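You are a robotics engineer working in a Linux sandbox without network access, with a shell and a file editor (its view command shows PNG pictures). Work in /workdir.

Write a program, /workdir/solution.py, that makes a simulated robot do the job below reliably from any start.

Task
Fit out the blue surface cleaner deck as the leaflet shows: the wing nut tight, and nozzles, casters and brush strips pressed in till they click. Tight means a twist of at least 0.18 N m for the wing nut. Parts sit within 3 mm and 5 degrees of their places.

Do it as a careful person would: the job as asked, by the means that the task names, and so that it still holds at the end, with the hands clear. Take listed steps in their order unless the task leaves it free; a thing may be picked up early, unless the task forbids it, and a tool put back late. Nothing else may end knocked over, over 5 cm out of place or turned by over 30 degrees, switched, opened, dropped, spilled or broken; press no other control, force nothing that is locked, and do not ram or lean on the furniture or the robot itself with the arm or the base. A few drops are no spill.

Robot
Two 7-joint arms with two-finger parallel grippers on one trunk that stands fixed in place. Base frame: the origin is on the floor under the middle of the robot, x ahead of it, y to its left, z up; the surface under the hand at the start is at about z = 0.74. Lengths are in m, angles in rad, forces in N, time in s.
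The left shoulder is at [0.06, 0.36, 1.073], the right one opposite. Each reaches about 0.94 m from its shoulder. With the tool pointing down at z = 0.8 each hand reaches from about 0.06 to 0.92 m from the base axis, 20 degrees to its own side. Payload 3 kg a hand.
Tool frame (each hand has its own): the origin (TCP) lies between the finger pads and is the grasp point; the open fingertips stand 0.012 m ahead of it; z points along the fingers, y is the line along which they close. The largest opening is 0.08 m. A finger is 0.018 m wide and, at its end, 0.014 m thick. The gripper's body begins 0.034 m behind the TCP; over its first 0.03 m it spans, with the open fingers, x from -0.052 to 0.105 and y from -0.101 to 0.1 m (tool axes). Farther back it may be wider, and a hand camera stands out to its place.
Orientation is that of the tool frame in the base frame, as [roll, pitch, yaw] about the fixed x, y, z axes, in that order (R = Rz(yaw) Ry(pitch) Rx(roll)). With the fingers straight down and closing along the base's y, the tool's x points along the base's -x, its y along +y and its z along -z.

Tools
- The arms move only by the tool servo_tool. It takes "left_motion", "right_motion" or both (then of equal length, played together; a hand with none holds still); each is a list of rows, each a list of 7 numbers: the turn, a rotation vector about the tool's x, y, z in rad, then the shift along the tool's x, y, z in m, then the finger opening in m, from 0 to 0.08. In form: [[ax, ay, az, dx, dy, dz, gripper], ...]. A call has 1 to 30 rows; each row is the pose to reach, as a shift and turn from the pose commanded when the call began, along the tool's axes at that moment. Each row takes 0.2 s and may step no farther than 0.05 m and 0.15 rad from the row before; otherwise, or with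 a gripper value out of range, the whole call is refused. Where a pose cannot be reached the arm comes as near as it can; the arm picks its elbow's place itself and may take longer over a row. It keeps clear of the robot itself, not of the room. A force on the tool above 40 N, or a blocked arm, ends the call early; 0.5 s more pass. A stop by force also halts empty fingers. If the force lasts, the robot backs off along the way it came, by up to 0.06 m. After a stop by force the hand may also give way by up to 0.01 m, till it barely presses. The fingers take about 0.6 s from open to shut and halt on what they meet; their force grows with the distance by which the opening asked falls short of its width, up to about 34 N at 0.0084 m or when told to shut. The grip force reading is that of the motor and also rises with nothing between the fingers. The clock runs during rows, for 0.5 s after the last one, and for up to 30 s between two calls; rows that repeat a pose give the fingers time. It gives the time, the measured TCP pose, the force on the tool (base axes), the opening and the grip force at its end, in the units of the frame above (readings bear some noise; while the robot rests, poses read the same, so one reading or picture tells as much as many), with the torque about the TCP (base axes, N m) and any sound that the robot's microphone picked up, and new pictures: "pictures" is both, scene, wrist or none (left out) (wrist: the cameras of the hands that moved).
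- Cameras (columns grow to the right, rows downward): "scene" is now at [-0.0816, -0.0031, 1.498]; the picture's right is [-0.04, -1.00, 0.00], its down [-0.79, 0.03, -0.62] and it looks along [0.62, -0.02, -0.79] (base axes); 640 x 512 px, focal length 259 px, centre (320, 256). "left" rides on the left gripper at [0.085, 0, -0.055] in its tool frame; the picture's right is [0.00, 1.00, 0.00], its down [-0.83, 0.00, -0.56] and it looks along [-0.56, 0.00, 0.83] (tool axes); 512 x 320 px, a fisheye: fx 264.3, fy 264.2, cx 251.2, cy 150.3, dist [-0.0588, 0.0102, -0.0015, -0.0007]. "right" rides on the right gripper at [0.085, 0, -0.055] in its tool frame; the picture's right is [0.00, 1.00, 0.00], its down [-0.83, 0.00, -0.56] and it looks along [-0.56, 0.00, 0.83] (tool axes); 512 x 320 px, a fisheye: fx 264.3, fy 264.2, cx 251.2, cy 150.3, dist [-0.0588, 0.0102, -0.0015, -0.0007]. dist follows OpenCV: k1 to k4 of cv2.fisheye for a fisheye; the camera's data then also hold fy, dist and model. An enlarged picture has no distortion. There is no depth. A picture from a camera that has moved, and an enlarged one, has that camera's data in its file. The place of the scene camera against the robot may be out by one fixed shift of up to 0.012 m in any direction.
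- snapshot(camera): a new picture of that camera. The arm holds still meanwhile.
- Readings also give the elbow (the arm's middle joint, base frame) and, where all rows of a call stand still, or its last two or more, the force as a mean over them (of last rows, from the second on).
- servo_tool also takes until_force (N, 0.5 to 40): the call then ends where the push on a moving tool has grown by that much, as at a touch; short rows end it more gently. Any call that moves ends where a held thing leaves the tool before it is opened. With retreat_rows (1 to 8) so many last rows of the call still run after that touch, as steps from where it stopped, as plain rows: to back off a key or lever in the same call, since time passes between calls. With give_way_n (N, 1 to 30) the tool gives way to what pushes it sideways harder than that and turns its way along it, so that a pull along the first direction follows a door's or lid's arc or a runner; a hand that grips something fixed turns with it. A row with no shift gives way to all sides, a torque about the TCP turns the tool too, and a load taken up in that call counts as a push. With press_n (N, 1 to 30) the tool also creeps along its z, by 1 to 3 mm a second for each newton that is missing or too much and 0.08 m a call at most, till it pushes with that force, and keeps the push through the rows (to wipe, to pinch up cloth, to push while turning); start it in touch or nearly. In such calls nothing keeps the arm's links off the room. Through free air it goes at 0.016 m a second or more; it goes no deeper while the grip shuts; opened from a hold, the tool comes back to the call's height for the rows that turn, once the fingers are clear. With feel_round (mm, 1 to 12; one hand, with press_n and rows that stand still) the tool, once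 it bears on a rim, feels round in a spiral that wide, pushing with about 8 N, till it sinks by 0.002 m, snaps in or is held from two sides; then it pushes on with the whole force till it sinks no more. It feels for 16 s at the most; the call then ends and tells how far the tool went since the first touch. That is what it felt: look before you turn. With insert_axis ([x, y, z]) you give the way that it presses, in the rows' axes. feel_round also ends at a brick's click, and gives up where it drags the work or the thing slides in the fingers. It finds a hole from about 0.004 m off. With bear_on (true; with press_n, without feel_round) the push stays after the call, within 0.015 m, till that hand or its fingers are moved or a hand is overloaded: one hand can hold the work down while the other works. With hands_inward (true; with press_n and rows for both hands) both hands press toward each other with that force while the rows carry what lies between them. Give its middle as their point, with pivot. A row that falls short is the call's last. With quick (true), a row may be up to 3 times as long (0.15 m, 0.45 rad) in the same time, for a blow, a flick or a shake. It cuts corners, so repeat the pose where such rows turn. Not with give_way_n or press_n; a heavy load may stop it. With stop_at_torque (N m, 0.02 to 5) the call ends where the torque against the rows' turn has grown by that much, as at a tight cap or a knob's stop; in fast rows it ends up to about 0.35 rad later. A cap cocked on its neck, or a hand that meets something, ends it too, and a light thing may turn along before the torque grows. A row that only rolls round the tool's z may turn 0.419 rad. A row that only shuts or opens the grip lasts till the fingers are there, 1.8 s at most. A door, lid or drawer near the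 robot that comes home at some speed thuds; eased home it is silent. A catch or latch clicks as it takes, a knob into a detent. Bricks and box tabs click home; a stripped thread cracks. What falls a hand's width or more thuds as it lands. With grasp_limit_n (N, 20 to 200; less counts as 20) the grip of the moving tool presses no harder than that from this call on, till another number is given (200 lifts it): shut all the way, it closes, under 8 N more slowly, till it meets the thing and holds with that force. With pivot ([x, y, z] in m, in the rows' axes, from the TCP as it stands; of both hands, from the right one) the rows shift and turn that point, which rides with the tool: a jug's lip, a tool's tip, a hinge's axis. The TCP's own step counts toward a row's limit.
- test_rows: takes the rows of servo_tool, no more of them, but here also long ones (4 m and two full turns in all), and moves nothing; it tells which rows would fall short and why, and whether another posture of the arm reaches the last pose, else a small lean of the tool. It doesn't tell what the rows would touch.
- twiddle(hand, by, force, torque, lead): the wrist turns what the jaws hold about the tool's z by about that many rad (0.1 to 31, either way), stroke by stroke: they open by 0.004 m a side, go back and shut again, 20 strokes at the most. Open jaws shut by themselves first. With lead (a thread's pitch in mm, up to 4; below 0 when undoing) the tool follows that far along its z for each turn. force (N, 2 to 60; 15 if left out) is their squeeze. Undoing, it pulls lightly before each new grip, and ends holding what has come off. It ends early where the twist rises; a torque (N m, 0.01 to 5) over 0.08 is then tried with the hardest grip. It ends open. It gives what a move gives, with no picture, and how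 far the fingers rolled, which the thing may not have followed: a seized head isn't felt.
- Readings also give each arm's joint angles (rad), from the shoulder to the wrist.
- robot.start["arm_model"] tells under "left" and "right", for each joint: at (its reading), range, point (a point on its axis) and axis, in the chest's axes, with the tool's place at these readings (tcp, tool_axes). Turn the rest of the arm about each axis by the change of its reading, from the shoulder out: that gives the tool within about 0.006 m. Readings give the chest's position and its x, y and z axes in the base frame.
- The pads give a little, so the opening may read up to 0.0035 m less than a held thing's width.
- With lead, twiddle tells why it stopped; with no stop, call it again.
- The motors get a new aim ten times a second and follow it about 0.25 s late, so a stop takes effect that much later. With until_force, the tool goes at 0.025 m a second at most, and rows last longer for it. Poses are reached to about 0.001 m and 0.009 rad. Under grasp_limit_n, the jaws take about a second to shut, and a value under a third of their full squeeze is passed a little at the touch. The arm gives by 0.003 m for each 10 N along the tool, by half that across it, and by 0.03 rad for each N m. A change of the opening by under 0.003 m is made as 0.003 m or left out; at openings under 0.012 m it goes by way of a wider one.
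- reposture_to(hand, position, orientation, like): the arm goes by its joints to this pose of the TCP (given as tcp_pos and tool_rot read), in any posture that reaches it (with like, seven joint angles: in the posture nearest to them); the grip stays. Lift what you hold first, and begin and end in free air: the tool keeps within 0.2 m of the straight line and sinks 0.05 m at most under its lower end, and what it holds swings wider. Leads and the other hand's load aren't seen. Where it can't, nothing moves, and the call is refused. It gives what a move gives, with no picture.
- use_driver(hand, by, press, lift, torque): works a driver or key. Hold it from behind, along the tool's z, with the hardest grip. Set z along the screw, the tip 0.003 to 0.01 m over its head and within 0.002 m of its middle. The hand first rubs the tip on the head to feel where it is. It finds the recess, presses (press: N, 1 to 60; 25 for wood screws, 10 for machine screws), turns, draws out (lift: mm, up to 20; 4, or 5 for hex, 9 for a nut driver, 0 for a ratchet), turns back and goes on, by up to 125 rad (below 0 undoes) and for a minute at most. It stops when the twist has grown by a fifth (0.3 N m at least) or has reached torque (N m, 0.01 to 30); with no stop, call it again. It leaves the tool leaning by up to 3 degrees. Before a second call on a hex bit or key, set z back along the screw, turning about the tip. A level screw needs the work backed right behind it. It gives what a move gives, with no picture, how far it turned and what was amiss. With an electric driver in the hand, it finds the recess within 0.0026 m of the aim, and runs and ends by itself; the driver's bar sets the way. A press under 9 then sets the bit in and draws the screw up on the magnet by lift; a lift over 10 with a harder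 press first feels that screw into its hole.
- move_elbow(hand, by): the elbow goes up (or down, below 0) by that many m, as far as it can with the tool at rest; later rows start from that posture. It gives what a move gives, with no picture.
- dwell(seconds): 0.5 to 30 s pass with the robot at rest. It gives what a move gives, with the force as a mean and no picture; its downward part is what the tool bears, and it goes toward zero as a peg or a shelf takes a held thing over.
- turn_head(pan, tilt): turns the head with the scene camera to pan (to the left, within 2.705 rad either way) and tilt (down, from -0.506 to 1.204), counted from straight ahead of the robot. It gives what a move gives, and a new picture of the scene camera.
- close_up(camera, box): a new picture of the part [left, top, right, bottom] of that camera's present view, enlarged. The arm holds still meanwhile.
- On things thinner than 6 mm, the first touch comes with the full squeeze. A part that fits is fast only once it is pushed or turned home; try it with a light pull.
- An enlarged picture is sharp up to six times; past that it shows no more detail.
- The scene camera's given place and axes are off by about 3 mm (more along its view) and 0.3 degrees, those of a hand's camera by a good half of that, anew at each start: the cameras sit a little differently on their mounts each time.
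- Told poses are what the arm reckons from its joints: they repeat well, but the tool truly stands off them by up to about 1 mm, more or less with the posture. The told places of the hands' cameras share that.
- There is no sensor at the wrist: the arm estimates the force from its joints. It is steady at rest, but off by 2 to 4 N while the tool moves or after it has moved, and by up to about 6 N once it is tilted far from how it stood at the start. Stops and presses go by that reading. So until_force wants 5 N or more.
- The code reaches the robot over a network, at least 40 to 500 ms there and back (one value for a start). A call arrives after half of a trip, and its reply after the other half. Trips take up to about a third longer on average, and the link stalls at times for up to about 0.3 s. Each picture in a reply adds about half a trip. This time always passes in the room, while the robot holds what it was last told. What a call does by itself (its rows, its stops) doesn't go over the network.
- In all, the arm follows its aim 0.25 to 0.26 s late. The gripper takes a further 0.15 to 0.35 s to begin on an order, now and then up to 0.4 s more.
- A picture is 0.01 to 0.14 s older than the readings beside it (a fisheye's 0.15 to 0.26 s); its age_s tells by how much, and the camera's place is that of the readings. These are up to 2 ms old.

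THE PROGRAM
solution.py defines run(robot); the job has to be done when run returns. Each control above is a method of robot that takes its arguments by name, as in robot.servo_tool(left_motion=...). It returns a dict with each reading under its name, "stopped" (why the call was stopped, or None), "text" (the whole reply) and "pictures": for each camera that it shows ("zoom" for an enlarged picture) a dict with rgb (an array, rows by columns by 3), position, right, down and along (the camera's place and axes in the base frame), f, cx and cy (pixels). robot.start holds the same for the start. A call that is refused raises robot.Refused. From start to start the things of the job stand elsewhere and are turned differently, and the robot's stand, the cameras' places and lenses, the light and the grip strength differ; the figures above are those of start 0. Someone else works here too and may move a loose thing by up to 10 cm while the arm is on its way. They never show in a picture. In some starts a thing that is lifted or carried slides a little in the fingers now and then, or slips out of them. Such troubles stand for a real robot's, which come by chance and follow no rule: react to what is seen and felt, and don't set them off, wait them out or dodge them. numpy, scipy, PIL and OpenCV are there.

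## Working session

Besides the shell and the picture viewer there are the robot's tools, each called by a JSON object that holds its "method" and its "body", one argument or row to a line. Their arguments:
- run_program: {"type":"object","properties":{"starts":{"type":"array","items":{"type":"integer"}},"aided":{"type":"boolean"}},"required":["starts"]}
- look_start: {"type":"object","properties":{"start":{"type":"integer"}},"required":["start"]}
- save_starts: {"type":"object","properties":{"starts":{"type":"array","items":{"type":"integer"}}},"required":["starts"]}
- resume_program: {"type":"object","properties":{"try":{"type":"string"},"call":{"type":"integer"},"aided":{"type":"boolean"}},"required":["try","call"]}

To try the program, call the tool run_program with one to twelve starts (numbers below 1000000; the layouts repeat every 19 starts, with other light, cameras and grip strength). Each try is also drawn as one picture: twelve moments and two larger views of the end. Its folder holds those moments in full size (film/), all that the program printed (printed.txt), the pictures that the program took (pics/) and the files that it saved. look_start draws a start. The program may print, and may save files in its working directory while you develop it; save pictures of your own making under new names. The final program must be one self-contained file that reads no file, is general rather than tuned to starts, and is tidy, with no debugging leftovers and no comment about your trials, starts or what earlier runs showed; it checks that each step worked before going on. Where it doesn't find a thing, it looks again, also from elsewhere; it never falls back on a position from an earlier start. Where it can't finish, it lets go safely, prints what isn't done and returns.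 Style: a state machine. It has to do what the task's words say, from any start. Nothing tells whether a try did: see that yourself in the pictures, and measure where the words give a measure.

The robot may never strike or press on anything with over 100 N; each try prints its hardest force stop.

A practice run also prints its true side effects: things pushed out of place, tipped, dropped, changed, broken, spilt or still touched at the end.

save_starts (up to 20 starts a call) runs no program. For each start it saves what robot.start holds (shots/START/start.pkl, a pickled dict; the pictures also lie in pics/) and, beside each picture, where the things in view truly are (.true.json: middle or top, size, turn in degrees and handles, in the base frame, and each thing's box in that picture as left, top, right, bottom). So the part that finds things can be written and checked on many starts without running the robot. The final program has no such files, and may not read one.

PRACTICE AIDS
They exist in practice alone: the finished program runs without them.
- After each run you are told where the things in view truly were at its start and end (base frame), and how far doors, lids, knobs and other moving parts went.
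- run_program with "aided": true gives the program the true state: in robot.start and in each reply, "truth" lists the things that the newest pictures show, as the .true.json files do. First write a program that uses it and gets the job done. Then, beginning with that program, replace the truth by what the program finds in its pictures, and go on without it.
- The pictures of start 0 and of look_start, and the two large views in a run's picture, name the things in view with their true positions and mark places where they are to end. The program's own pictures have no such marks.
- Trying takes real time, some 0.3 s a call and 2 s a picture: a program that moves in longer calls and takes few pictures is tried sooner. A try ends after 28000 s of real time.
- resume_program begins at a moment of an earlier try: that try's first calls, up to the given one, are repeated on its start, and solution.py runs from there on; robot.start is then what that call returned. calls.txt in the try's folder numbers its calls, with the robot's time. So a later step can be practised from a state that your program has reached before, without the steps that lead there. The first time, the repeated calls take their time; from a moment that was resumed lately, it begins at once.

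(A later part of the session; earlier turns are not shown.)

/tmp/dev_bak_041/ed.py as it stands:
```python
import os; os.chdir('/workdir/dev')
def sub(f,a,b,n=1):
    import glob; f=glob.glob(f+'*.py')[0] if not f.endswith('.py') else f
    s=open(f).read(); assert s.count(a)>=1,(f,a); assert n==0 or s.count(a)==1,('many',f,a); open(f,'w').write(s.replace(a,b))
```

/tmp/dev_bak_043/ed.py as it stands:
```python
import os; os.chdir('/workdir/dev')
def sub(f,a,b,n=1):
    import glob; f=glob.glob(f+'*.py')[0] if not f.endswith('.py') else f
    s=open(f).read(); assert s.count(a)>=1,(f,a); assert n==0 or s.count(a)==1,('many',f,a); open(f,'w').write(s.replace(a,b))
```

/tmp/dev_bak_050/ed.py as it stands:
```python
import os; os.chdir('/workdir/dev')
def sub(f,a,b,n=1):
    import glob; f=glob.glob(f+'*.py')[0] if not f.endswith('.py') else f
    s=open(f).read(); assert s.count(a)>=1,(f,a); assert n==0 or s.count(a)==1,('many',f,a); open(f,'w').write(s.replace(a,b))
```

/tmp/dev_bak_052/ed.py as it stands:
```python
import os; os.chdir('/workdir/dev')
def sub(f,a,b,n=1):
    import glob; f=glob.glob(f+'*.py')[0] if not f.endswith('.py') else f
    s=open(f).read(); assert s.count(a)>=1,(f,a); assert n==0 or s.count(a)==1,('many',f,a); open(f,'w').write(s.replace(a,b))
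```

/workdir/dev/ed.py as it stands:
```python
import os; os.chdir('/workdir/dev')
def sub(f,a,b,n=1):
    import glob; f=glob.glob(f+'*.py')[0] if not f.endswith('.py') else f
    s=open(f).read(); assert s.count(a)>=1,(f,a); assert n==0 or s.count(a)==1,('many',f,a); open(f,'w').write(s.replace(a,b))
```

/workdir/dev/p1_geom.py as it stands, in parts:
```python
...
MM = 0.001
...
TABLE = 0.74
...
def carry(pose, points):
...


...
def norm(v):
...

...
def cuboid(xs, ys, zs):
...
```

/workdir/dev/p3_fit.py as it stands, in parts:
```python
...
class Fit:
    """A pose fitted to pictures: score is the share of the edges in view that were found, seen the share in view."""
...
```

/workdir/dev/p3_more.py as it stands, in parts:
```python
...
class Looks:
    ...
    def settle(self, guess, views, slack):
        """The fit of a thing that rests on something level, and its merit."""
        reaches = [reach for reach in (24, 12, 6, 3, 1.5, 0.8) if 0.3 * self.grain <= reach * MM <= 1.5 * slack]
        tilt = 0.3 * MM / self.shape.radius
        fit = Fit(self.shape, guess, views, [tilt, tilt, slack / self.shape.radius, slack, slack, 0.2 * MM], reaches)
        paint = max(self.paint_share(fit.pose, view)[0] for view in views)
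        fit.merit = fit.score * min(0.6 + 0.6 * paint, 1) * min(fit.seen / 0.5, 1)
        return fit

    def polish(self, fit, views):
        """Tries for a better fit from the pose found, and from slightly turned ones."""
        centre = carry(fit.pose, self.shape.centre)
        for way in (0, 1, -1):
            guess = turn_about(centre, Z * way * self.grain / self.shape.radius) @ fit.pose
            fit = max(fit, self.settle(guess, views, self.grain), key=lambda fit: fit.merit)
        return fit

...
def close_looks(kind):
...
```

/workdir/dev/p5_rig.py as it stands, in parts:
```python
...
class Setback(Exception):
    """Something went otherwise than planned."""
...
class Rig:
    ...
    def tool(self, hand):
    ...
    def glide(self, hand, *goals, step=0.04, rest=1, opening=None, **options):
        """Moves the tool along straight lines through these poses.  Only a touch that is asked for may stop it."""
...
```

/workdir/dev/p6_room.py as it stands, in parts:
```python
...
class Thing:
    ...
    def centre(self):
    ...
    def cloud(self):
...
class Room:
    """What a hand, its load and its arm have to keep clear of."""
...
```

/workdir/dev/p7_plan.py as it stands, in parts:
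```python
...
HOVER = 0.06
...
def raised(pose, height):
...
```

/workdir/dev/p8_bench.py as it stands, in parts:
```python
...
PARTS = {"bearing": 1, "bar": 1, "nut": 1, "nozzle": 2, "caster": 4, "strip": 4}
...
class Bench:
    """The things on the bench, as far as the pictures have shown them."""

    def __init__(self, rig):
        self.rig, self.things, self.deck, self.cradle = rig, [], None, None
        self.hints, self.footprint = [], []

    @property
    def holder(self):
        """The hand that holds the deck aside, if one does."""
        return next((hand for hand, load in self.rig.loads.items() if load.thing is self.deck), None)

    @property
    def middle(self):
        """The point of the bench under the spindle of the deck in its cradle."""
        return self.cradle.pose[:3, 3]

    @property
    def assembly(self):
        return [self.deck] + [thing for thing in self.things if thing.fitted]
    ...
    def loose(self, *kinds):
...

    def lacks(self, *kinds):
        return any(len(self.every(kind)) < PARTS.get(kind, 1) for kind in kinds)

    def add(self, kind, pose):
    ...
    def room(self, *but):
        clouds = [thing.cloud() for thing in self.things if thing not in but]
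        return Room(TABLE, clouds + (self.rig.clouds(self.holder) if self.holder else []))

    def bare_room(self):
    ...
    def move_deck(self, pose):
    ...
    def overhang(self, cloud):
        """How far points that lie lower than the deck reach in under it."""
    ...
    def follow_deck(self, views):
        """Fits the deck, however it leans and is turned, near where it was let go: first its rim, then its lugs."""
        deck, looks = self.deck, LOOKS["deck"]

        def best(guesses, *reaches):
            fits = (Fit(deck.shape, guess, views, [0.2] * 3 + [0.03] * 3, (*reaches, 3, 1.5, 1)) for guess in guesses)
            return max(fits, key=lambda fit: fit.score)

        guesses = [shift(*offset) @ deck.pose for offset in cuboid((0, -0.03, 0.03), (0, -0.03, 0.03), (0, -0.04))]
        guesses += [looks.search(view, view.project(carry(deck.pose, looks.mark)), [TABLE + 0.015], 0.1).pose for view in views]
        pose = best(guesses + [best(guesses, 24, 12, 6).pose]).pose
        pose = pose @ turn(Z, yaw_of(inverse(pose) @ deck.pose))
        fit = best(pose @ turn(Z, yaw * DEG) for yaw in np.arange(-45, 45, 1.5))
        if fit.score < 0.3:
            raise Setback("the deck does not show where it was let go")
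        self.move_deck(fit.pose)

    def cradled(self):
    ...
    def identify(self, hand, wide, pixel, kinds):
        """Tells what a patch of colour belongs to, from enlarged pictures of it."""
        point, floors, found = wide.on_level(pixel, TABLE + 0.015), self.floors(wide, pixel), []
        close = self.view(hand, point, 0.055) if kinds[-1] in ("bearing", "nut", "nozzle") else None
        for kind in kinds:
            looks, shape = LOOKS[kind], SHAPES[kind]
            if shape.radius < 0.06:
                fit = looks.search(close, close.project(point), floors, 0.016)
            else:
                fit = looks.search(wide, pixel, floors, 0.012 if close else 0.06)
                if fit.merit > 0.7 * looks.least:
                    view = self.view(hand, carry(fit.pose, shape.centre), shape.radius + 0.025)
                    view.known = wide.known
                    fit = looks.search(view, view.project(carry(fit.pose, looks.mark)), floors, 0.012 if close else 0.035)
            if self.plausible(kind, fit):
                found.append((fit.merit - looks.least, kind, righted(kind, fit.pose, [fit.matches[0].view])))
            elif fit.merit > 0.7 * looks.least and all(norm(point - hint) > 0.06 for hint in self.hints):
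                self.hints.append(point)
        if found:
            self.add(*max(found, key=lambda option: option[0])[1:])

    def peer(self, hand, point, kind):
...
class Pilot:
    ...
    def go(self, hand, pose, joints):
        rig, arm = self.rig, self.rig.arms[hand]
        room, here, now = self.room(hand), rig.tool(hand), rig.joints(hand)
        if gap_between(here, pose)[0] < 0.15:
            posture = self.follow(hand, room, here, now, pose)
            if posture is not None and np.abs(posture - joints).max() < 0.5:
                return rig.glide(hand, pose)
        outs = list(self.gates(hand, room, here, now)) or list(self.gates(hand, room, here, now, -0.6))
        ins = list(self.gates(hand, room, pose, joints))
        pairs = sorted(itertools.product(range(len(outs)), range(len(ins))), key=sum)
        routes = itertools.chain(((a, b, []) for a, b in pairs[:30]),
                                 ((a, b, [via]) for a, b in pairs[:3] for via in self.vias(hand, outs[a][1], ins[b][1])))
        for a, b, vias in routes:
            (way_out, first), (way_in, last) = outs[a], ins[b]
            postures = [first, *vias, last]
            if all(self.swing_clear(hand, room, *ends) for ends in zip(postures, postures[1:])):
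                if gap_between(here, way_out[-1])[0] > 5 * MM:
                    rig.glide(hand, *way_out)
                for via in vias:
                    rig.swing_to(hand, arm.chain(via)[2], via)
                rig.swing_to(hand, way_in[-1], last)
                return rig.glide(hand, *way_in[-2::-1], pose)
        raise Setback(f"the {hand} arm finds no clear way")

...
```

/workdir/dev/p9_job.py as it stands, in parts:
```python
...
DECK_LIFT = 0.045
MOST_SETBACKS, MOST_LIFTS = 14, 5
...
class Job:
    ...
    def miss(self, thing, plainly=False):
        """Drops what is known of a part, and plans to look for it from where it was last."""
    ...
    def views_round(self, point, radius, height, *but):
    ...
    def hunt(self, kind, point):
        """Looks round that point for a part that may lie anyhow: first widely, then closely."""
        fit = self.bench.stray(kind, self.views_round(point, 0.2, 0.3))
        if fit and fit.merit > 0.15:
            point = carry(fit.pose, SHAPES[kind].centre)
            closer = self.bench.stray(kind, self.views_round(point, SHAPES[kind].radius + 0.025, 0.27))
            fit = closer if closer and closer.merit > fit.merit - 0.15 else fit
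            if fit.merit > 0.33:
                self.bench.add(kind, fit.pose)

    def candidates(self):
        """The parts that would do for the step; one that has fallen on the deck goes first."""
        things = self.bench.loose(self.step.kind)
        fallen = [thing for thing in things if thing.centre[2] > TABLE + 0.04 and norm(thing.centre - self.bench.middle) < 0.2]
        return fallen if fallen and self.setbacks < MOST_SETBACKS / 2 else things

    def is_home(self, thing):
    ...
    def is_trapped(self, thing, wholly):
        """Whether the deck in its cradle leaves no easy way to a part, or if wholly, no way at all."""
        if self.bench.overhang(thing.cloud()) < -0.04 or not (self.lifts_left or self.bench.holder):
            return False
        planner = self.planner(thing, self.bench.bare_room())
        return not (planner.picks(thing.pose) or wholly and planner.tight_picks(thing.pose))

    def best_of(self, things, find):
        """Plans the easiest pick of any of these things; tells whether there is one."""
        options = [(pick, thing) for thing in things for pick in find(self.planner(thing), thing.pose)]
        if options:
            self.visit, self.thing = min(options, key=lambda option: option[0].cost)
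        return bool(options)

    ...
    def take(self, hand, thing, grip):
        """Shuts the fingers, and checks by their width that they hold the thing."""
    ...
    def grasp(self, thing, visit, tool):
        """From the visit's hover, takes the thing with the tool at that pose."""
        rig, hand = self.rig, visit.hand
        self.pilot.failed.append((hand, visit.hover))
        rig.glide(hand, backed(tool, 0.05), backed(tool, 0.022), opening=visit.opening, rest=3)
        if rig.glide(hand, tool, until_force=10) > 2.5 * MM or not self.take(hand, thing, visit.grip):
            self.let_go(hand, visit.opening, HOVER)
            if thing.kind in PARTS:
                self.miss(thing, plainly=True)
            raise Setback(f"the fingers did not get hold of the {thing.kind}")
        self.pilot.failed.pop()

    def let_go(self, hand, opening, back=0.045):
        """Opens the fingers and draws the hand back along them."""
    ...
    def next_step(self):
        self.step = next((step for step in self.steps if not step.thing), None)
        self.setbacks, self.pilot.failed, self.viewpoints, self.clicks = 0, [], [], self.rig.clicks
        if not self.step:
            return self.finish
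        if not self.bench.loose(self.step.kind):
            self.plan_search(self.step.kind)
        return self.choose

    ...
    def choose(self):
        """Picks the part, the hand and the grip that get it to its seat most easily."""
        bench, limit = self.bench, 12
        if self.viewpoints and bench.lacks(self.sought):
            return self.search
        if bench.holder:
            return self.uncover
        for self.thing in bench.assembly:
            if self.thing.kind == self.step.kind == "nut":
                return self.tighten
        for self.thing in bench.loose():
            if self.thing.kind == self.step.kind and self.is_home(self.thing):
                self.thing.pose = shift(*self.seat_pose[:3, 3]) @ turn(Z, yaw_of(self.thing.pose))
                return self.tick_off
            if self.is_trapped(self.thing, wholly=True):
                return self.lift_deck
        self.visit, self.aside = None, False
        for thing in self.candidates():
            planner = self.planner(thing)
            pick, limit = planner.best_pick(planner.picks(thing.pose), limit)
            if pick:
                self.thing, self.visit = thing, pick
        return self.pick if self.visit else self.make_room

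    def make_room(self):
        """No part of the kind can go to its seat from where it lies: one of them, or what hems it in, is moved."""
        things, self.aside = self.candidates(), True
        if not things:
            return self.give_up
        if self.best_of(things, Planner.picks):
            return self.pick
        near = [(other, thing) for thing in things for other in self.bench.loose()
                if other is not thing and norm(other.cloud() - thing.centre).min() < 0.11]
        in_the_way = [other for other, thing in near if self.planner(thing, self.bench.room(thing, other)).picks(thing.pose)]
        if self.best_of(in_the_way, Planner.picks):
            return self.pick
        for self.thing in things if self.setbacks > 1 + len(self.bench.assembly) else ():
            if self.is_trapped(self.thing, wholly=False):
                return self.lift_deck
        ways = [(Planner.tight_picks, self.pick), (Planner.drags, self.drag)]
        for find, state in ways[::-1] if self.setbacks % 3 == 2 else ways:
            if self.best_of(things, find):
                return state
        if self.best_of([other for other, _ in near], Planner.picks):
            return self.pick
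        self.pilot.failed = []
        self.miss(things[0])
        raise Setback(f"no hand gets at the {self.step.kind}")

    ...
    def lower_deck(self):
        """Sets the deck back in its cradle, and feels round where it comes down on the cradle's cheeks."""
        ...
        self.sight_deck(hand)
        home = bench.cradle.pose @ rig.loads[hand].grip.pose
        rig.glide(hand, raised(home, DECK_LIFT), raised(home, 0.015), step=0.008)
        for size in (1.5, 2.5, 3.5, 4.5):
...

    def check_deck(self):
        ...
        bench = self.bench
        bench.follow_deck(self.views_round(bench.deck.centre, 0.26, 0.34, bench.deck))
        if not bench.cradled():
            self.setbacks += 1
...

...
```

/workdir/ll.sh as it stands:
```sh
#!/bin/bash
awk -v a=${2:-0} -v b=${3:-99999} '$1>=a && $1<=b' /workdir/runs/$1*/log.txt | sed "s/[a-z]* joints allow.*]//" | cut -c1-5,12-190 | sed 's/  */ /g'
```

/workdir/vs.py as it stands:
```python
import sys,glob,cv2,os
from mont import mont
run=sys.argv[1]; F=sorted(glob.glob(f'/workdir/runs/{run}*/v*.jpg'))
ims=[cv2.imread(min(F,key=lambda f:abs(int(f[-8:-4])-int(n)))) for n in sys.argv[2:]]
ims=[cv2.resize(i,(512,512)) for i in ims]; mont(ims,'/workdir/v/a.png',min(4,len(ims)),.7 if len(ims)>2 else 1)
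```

```bash
cd /workdir; python vs.py 055_start39 230 238 256; ./ll.sh 055_start39 256 351 | grep -v "repos\|aim\|==\|leaflet\|view [0-9]* $\|w 0.0799" | cut -c1-150 | sed 's/ Tz.* w / w /; s/j7 [-0-9.]*//' | tail -12; grep -H "servo.*until_force': 35" runs/0[45]*/log.txt | sed 's/log.txt//; s/ Tz.* w / w /; s/j7.*//; s/  */ /g' | cut -c6-130
```

```text
 342 servo l dt 2.1 [0.4649, -0.0207, 0.8414] F [-3.7, 3.7, 10.8] w 0.0051  
 343 servo l dt 1.5 [0.465, -0.0207, 0.8414] F [-9.3, 7.6, 36.7] w 0.0051  
 343 ## lower_deck: the left hand did not get where it was sent
 344 servo l dt 1.6 [0.4635, -0.018, 0.8387] F [2.5, -3.2, -10.5] w 0.0051  
 344 ## the left hand did not get where it was sent
 345 servo l {'until_force': 8} dt 1.4 [0.4636, -0.0165, 0.8386] F [4.9, -2.1, -14.1] w 0.0051  stopped in row 2 (left hand): the for
 346 servo l dt 1.9 [0.4638, -0.0164, 0.8388] F [-0.4, 0.2, 0.1] w 0.0173  
 347 servo l dt 1.9 [0.463, -0.0165, 0.8984] F [0.1, -1.1, -0.4] w 0.0173  
 347 ## not done: bar, nut, nozzle, nozzle, caster, caster, caster, caster, strip, strip, strip, strip
 348 servo l dt 2.1 [0.4633, -0.0166, 0.9803] F [-0.3, -1.1, 0.0] w 0.0173  
 351 servo l dt 1.3 [0.3001, 0.68, 1.08] F [2.4, -0.1, 1.3] w 0.0173  
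 351 end clock 1010.0
043_start16/: 96 185 servo l {'until_force': 35} dt 2.7 [0.6141, -0.0694, 0.8584] F [0.0, -0.6, -16.4] w 0.0083 
043_start17/: 78 159 servo l {'until_force': 35} dt 2.8 [0.515, -0.0694, 0.8587] F [-0.2, -0.7, -16.6] w 0.0084 
045_start16/: 177 45 servo r {'until_force': 35} dt 2.7 [0.6673, -0.068, 0.8653] F [-0.3, 0.3, -14.9] w 0.0083 
045_start16/: 206 114 servo l {'until_force': 35} dt 2.7 [0.6137, -0.0684, 0.8584] F [0.2, 0.7, -16.1] w 0.0083 
046_start3/: 99 70 servo l {'until_force': 35} dt 2.6 [0.5655, -0.1201, 0.875] F [-1.3, -0.8, -17.8] w 0.0055 
046_start3/: 247 484 servo l {'until_force': 35} dt 2.8 [0.5647, -0.1209, 0.8777] F [-2.1, 0.2, -19.2] w 0.0141 
046_start3/: 282 677 servo r {'until_force': 35} dt 2.6 [0.5626, -0.123, 0.8859] F [-0.9, 1.9, -18.1] w 0.0136 
047_start3/: 99 12 servo l {'until_force': 35} dt 2.7 [0.5647, -0.1196, 0.8746] F [-1.0, -0.2, -17.5] w 0.0055 
047_start3/: 249 397 servo l {'until_force': 35} dt 2.6 [0.5652, -0.1182, 0.8784] F [1.6, -0.2, -17.9] w 0.0141 
047_start3/: 283 566 servo r {'until_force': 35} dt 2.6 [0.5668, -0.121, 0.8814] F [1.1, 1.6, -18.9] w 0.0136 
047_start3/: 305 614 servo r {'until_force': 35} dt 2.6 [0.561, -0.1197, 0.8823] F [-0.9, 1.6, -17.4] w 0.0136 
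047_start3/: 357 700 servo r {'until_force': 35} dt 2.6 [0.5522, -0.1211, 0.8754] F [-1.5, 0.5, -17.7] w 0.0136 
047_start3/: 373 733 servo r {'until_force': 35} dt 0.9 [0.5637, -0.121, 0.8524] F [1.1, 1.4, 0.2] w 0.0 
048_start3/: 259 339 servo l {'until_force': 35} dt 2.7 [0.5657, -0.1198, 0.8779] F [-0.3, -0.9, -19.7] w 0.0141 
048_start3/: 300 527 servo r {'until_force': 35} dt 2.6 [0.5668, -0.1238, 0.8863] F [0.8, 0.5, -18.3] w 0.0139 
048_start3/: 543 999 servo l {'until_force': 35} dt 3.4 [0.5654, -0.1205, 0.8781] F [-0.5, -0.6, -21.2] w 0.0141 
048_start3/: 574 1168 servo r {'until_force': 35} dt 2.6 [0.5684, -0.1216, 0.8861] F [-0.6, 0.1, -20.7] w 0.0139 
048_start3/: 591 1199 servo r {'until_force': 35} dt 2.6 [0.5665, -0.1288, 0.8823] F [-0.8, 2.5, -20.1] w 0.0139 
048_start3/: 622 1290 servo r {'until_force': 35} dt 1.8 [0.5674, -0.1203, 0.866] F [0.1, 1.9, -0.2] w 0.0 
048_start3/: 640 1321 servo r {'until_force': 35} dt 2.7 [0.567, -0.1231, 0.8773] F [-0.6, 1.3, -21.4] w 0.0141 
048_start3/: 670 1441 servo r {'until_force': 35} dt 2.6 [0.5706, -0.1265, 0.8852] F [-1.1, 3.1, -20.4] w 0.0139 
049_start25/: 116 294 servo l {'until_force': 35} dt 2.5 [0.6659, -0.0195, 0.8582] F [-0.4, -1.8, -14.0] w 0.0084 
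053_start35/: 98 215 servo l {'until_force': 35} dt 2.6 [0.6146, -0.0693, 0.8584] F [-0.9, 0.7, -14.4] w 0.0083 
055_start36/: 76 165 servo l {'until_force': 35} dt 2.6 [0.5143, -0.0699, 0.8593] F [1.1, 0.5, -15.0] w 0.0084 
055_start39/: 223 561 servo l {'until_force': 35} dt 2.8 [0.4632, -0.0198, 0.859] F [0.6, 0.3, -17.7] w 0.0051 
```

View /workdir/v/a.png

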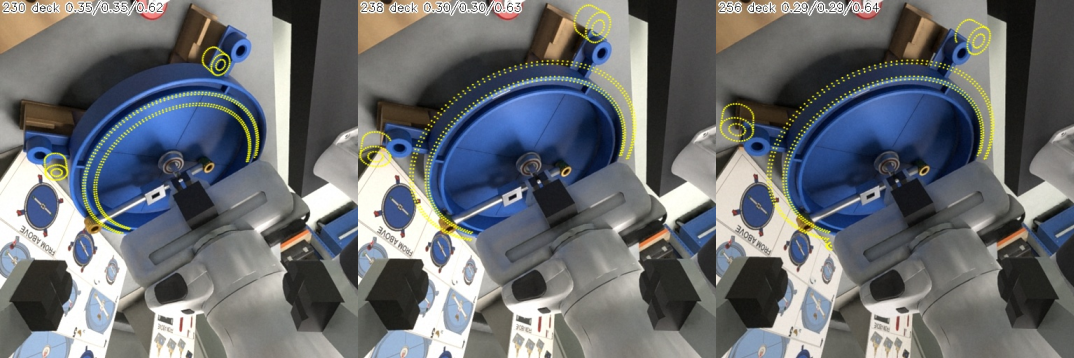

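```bash
cd /workdir/dev; python - <<'E'
from ed import *
sub('p9','if fit.merit > 0.33:','if fit.merit > 0.85 * close_looks(kind).least:')
sub('p8','''        if found:
            self.add(*max(found, key=lambda option: option[0])[1:])
''','''        for lead, kind, pose in sorted(found, key=lambda option: option[0])[-1:]:
            if self.lacks(kind) or lead > 0.15:
                self.add(kind, pose)
''')
sub('p8','''    def lacks(self, *kinds):''','''    def fallen(self, *kinds):
        """The loose parts that lie on the deck."""
        return [thing for thing in self.loose(*kinds)
                if thing.centre[2] > TABLE + 0.04 and norm(thing.centre - self.middle) < 0.2]

    def lacks(self, *kinds):''')
sub('p9','''        things = self.bench.loose(self.step.kind)
        fallen = [thing for thing in things if thing.centre[2] > TABLE + 0.04 and norm(thing.centre - self.bench.middle) < 0.2]
        return fallen if fallen and self.setbacks < MOST_SETBACKS / 2 else things
''','''        fallen = self.bench.fallen(self.step.kind)
        return fallen if fallen and self.setbacks < MOST_SETBACKS / 2 else self.bench.loose(self.step.kind)
''')
sub('p9','''        if self.bench.overhang(thing.cloud()) < -0.04 or not (self.lifts_left or self.bench.holder):
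            return False
''','''        if self.bench.overhang(thing.cloud()) < -0.04:
            return False
''')
sub('p9','''    def best_of(self''','''    @property
    def may_lift(self):
        return self.lifts_left > 0 and not self.bench.fallen()

    def best_of(self''')
sub('p9','if self.is_trapped(self.thing, wholly=True):','if self.may_lift and self.is_trapped(self.thing, wholly=True):')
sub('p9','for self.thing in things if self.setbacks > 1 + len(self.bench.assembly) else ():','for self.thing in things if self.may_lift and self.setbacks > 1 + len(self.bench.assembly) else ():')
sub('p9','rig.glide(hand, raised(home, DECK_LIFT), raised(home, 0.015), step=0.008)','rig.glide(hand, raised(home, DECK_LIFT), step=0.008)')
sub('p8','''        """Fits the deck, however it leans and is turned, near where it was let go: first its rim, then its lugs."""''','''        """Fits the deck however it leans and is turned, first its rim, then its lugs; tells whether it showed."""''')
sub('p8','''        if fit.score < 0.3:
            raise Setback("the deck does not show where it was let go")
        self.move_deck(fit.pose)
''','''        if fit.score > 0.38:
            self.move_deck(fit.pose)
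        return fit.score > 0.38
''')
sub('p9','''        bench.follow_deck(self.views_round(bench.deck.centre, 0.26, 0.34, bench.deck))
''','''        if not bench.follow_deck(self.views_round(bench.deck.centre, 0.26, 0.34, bench.deck)):
            raise Setback("the deck does not show where it was let go")
''')
sub('p3_more','''        tilt = 0.3 * MM / self.shape.radius
        fit = Fit(self.shape, guess, views, [tilt, tilt, slack / self.shape.radius, slack, slack, 0.2 * MM], reaches)
''','''        tilt, yaw = 0.3 * MM / self.shape.radius, slack / self.shape.radius if self.period else 1e-4
        fit = Fit(self.shape, guess, views, [tilt, tilt, yaw, slack, slack, 0.2 * MM], reaches)
''')
sub('p3_more','for way in (0, 1, -1):','for way in (0, 1, -1) if self.period else (0,):')
# snags
sub('p8','''        self.hints, self.footprint = [], []
''','''        self.hints, self.footprint, self.snags = [], [], []
''')
sub('p8','''    """The things on the bench, as far as the pictures have shown them."""
''','''    """The things on the bench, as far as the pictures have shown them.

    Hints are points that deserve a closer look; snags are points at which the fingertips have met something unseen.
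    """
''')
sub('p8','''        clouds = [thing.cloud() for thing in self.things if thing not in but]
        return Room(TABLE, clouds +''','''        clouds = [thing.cloud() for thing in self.things if thing not in but]
        clouds += [[snag] for snag in self.snags if all(norm(thing.cloud() - snag).min() > 5 * MM for thing in but)]
        return Room(TABLE, clouds +''')
sub('p9','''        if rig.glide(hand, tool, until_force=10) > 2.5 * MM or not self.take(hand, thing, visit.grip):
            self.let_go(hand, visit.opening, HOVER)
            if thing.kind in PARTS:
                self.miss(thing, plainly=True)
''','''        blocked = rig.glide(hand, tool, until_force=10) > 2.5 * MM
        if blocked:
            out = visit.opening / 2 + np.array([2, 7, 12]) * MM
            self.bench.snags += list(carry(rig.tool(hand), cuboid((-7 * MM, 0, 7 * MM), (*out, *-out), (0.012,))))
        if blocked or not self.take(hand, thing, visit.grip):
            self.let_go(hand, visit.opening, HOVER)
            if thing.kind in PARTS:
                self.miss(thing, plainly=self.setbacks % 2 == 0)
''')
sub('p9','''        self.pilot.failed = []
        self.miss(things[0])''','''        self.pilot.failed, self.bench.snags = [], []
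        self.miss(things[0])''')
sub('p9','''        self.setbacks, self.pilot.failed, self.viewpoints, self.clicks = 0, [], [], self.rig.clicks
''','''        self.pilot.failed, self.bench.snags, self.viewpoints = [], [], []
        self.setbacks, self.clicks = 0, self.rig.clicks
''')
sub('log',"    return r\ndef revive","    if isinstance(r,Bench) and not hasattr(r,'snags'): r.snags=[]\n    return r\ndef revive")
E
cd ..; grep -h "view.* deck" runs/04[5-9]*/log.txt runs/05*/log.txt -B12 | grep -A12 "== check_deck" | grep -o "deck 0\.[0-9]*" | sort | uniq -c | tr '\n' ' '; for r in 055_start37 055_start45; do grep -n "##" runs/$r/log.txt | grep -v "DROP\|fitted\|slipped" | cut -c1-110; done
```

```text
      1 deck 0.48       2 deck 0.49       1 deck 0.53       1 deck 0.56       1 deck 0.64       1 deck 0.65       1 deck 0.68       1 deck 0.72 225: 144   319 ## pick: the bar is not where it was
933: 620  1529 ## pick: the right hand did not get where it was sent
1229: 817  1990 ## pick: the fingers did not get hold of the strip
1275: 846  2068 ## pick: the fingers did not get hold of the strip
1478: 982  2385 ## pick: the left arm finds no clear way
1526:1011  2455 ## pick: the left arm finds no clear way
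1693:1120  2757 ## seat: the left hand did not get where it was sent
281: 181   519 ## pick: the nut lies otherwise than it seemed
1418: 954  2749 ## pick: the left arm finds no clear way
1543:1038  2969 ## hand_over: the strip has slid in the fingers
1687:1137  3234 ## seat: the left hand did not get where it was sent
1730:1166  3303 ## seat: the left hand did not get where it was sent
1791:1206  3403 ## seat: the strip did not go home
```

```bash
cd /workdir; ./ll.sh 055_start37 1112 1121 | grep -v "view" | cut -c1-230 | sed 's/ Tz.* w / w /'; ./ll.sh 055_start45 1130 1138 | cut -c1-230| sed 's/ Tz.* w / w /';  grep -h "passed its limit" runs/055_start45/log.txt | cut -c1-200; grep -B2 "did not get where" runs/05[0-5]*/log.txt | grep -v start39 | grep "servo\|repos" | sed 's/.*j7 [-0-9.]* //' | cut -c1-130 | sort | uniq -c | sort -rn | head
```

```text
1112 servo l dt 1.9 [0.4921, 0.2464, 0.79] F [-0.6, 1.3, -0.7] w 0.0238 j7 -0.105 
1113 servo l {'until_force': 10} dt 1.7 [0.4932, 0.2468, 0.768] F [-1.0, 0.1, -0.5] w 0.0238 j7 -0.045 
1114 servo l dt 1.3 [0.4933, 0.2468, 0.7681] F [-0.8, 0.1, -0.5] w 0.0075 j7 -0.047 
1114 - strip [0.492 0.218 0.758]
1115 servo l dt 1.8 [0.4928, 0.247, 0.8279] F [-1.6, -0.1, -2.2] w 0.0075 j7 -0.222 
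1115 == route
1115 == seat strip left tilt 0 cost 0.7 at [0.339, -0.043, 0.837] spot [126.0, 24.0, 20.0] w 8 
1116 servo l dt 2.5 [0.4921, 0.2459, 0.9796] F [-1.9, 0.4, -1.2] w 0.0075 j7 -0.817 
1117 repos l dt 2.6 [0.473, 0.0989, 0.9733] F [-1.7, 3.2, -3.3] w 0.0075 j7 -2.157 
1118 repos l dt 2.7 [0.4157, -0.0434, 0.9796] F [-2.1, 3.7, -1.8] w 0.0075 j7 -3.499 
1119 servo l dt 1.8 [0.3474, -0.0429, 0.8684] F [22.5, -3.7, -1.7] w 0.0078 j7 -3.17 
1120 servo l dt 1.3 [0.331, -0.0425, 0.8641] F [-1.2, 0.1, 0.2] w 0.0075 j7 -3.173 
1120 ## seat: the left hand did not get where it was sent
1120 == recover
1120 == route
1120 == lay_down
1121 servo l dt 3.8 [0.4161, -0.0434, 0.9802] F [-1.2, 0.6, -1.5] w 0.0075 j7 -3.482 
1130 servo r dt 2.0 [0.4331, -0.0785, 1.0447] F [0.0, 2.1, 0.7] w 0.0464 j7 -0.48 
1131 repos r dt 3.8 [0.3001, -0.6799, 1.0805] F [0.5, -1.5, -1.2] w 0.0464 j7 -0.925 
1132 servo r dt 1.3 [0.2998, -0.6802, 1.0793] F [-0.6, -2.4, 0.8] w 0.0464 j7 -0.925 
1133 in hand [ 0.1 -0. -0.1] [ 0.8 -0.5 0.7]
1133 view 1133 backing 0.90/0.90/0.55 [ 0.465 -0.002 0.983]
1133 == route
1133 == seat strip left tilt 1 cost 0.6 at [0.34, 0.004, 0.837] spot [126.0, -24.0, 20.0] w 8 
1134 repos l dt 7.9 [0.3086, -0.2157, 1.0197] F [1.3, 0.8, 0.6] w 0.0078 j7 -1.038 
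1135 repos l dt 2.9 [0.4162, 0.004, 0.9801] F [2.0, -0.5, -0.5] w 0.0078 j7 -0.946 
1136 servo l dt 2.1 [0.3479, 0.0028, 0.8675] F [24.0, -7.5, -2.8] w 0.0078 j7 -0.737 
1137 servo l dt 1.6 [0.3483, 0.0024, 0.8677] F [9.9, -2.3, -2.1] w 0.0078 j7 -0.749 stopped in row 3 (left hand): the force on the tool passed its limit at 44 N (the re
1137 ## seat: the left hand did not get where it was sent
1137 == recover
1137 == route
1137 == lay_down
1138 servo l dt 7.2 [0.414, 0.0026, 0.979] F [1.6, -0.4, -2.2] w 0.0078 j7 -0.93 
1137  3234        servo l  dt 1.6 [0.3483, 0.0024, 0.8677] F [9.9, -2.3, -2.1] Tz 0.06 w 0.0078 j7 -0.749 stopped in row 3 (left hand): the force on the tool passed its limit at 44 N (the readings are
1166  3303        servo l  dt 1.5 [0.349, -0.0431, 0.869] F [9.7, -1.9, -3.6] Tz -0.1 w 0.0078 j7 -3.168 stopped in row 3 (left hand): the force on the tool passed its limit at 46 N (the readings are 
      7 
      2  left hand out of reach, approached as far as the arm can: row 1 (row 1: the arm would meet the other arm; short by 0.025 m and 0.
      1 stopped in row 3 (left hand): the force on the tool passed its limit at 46 N (the readings are 
      1 stopped in row 3 (left hand): the force on the tool passed its limit at 44 N (the readings are 
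      1  right hand out of reach, approached as far as the arm can: row 5 (row 5: the arm can't take that pose from this posture; short by
```

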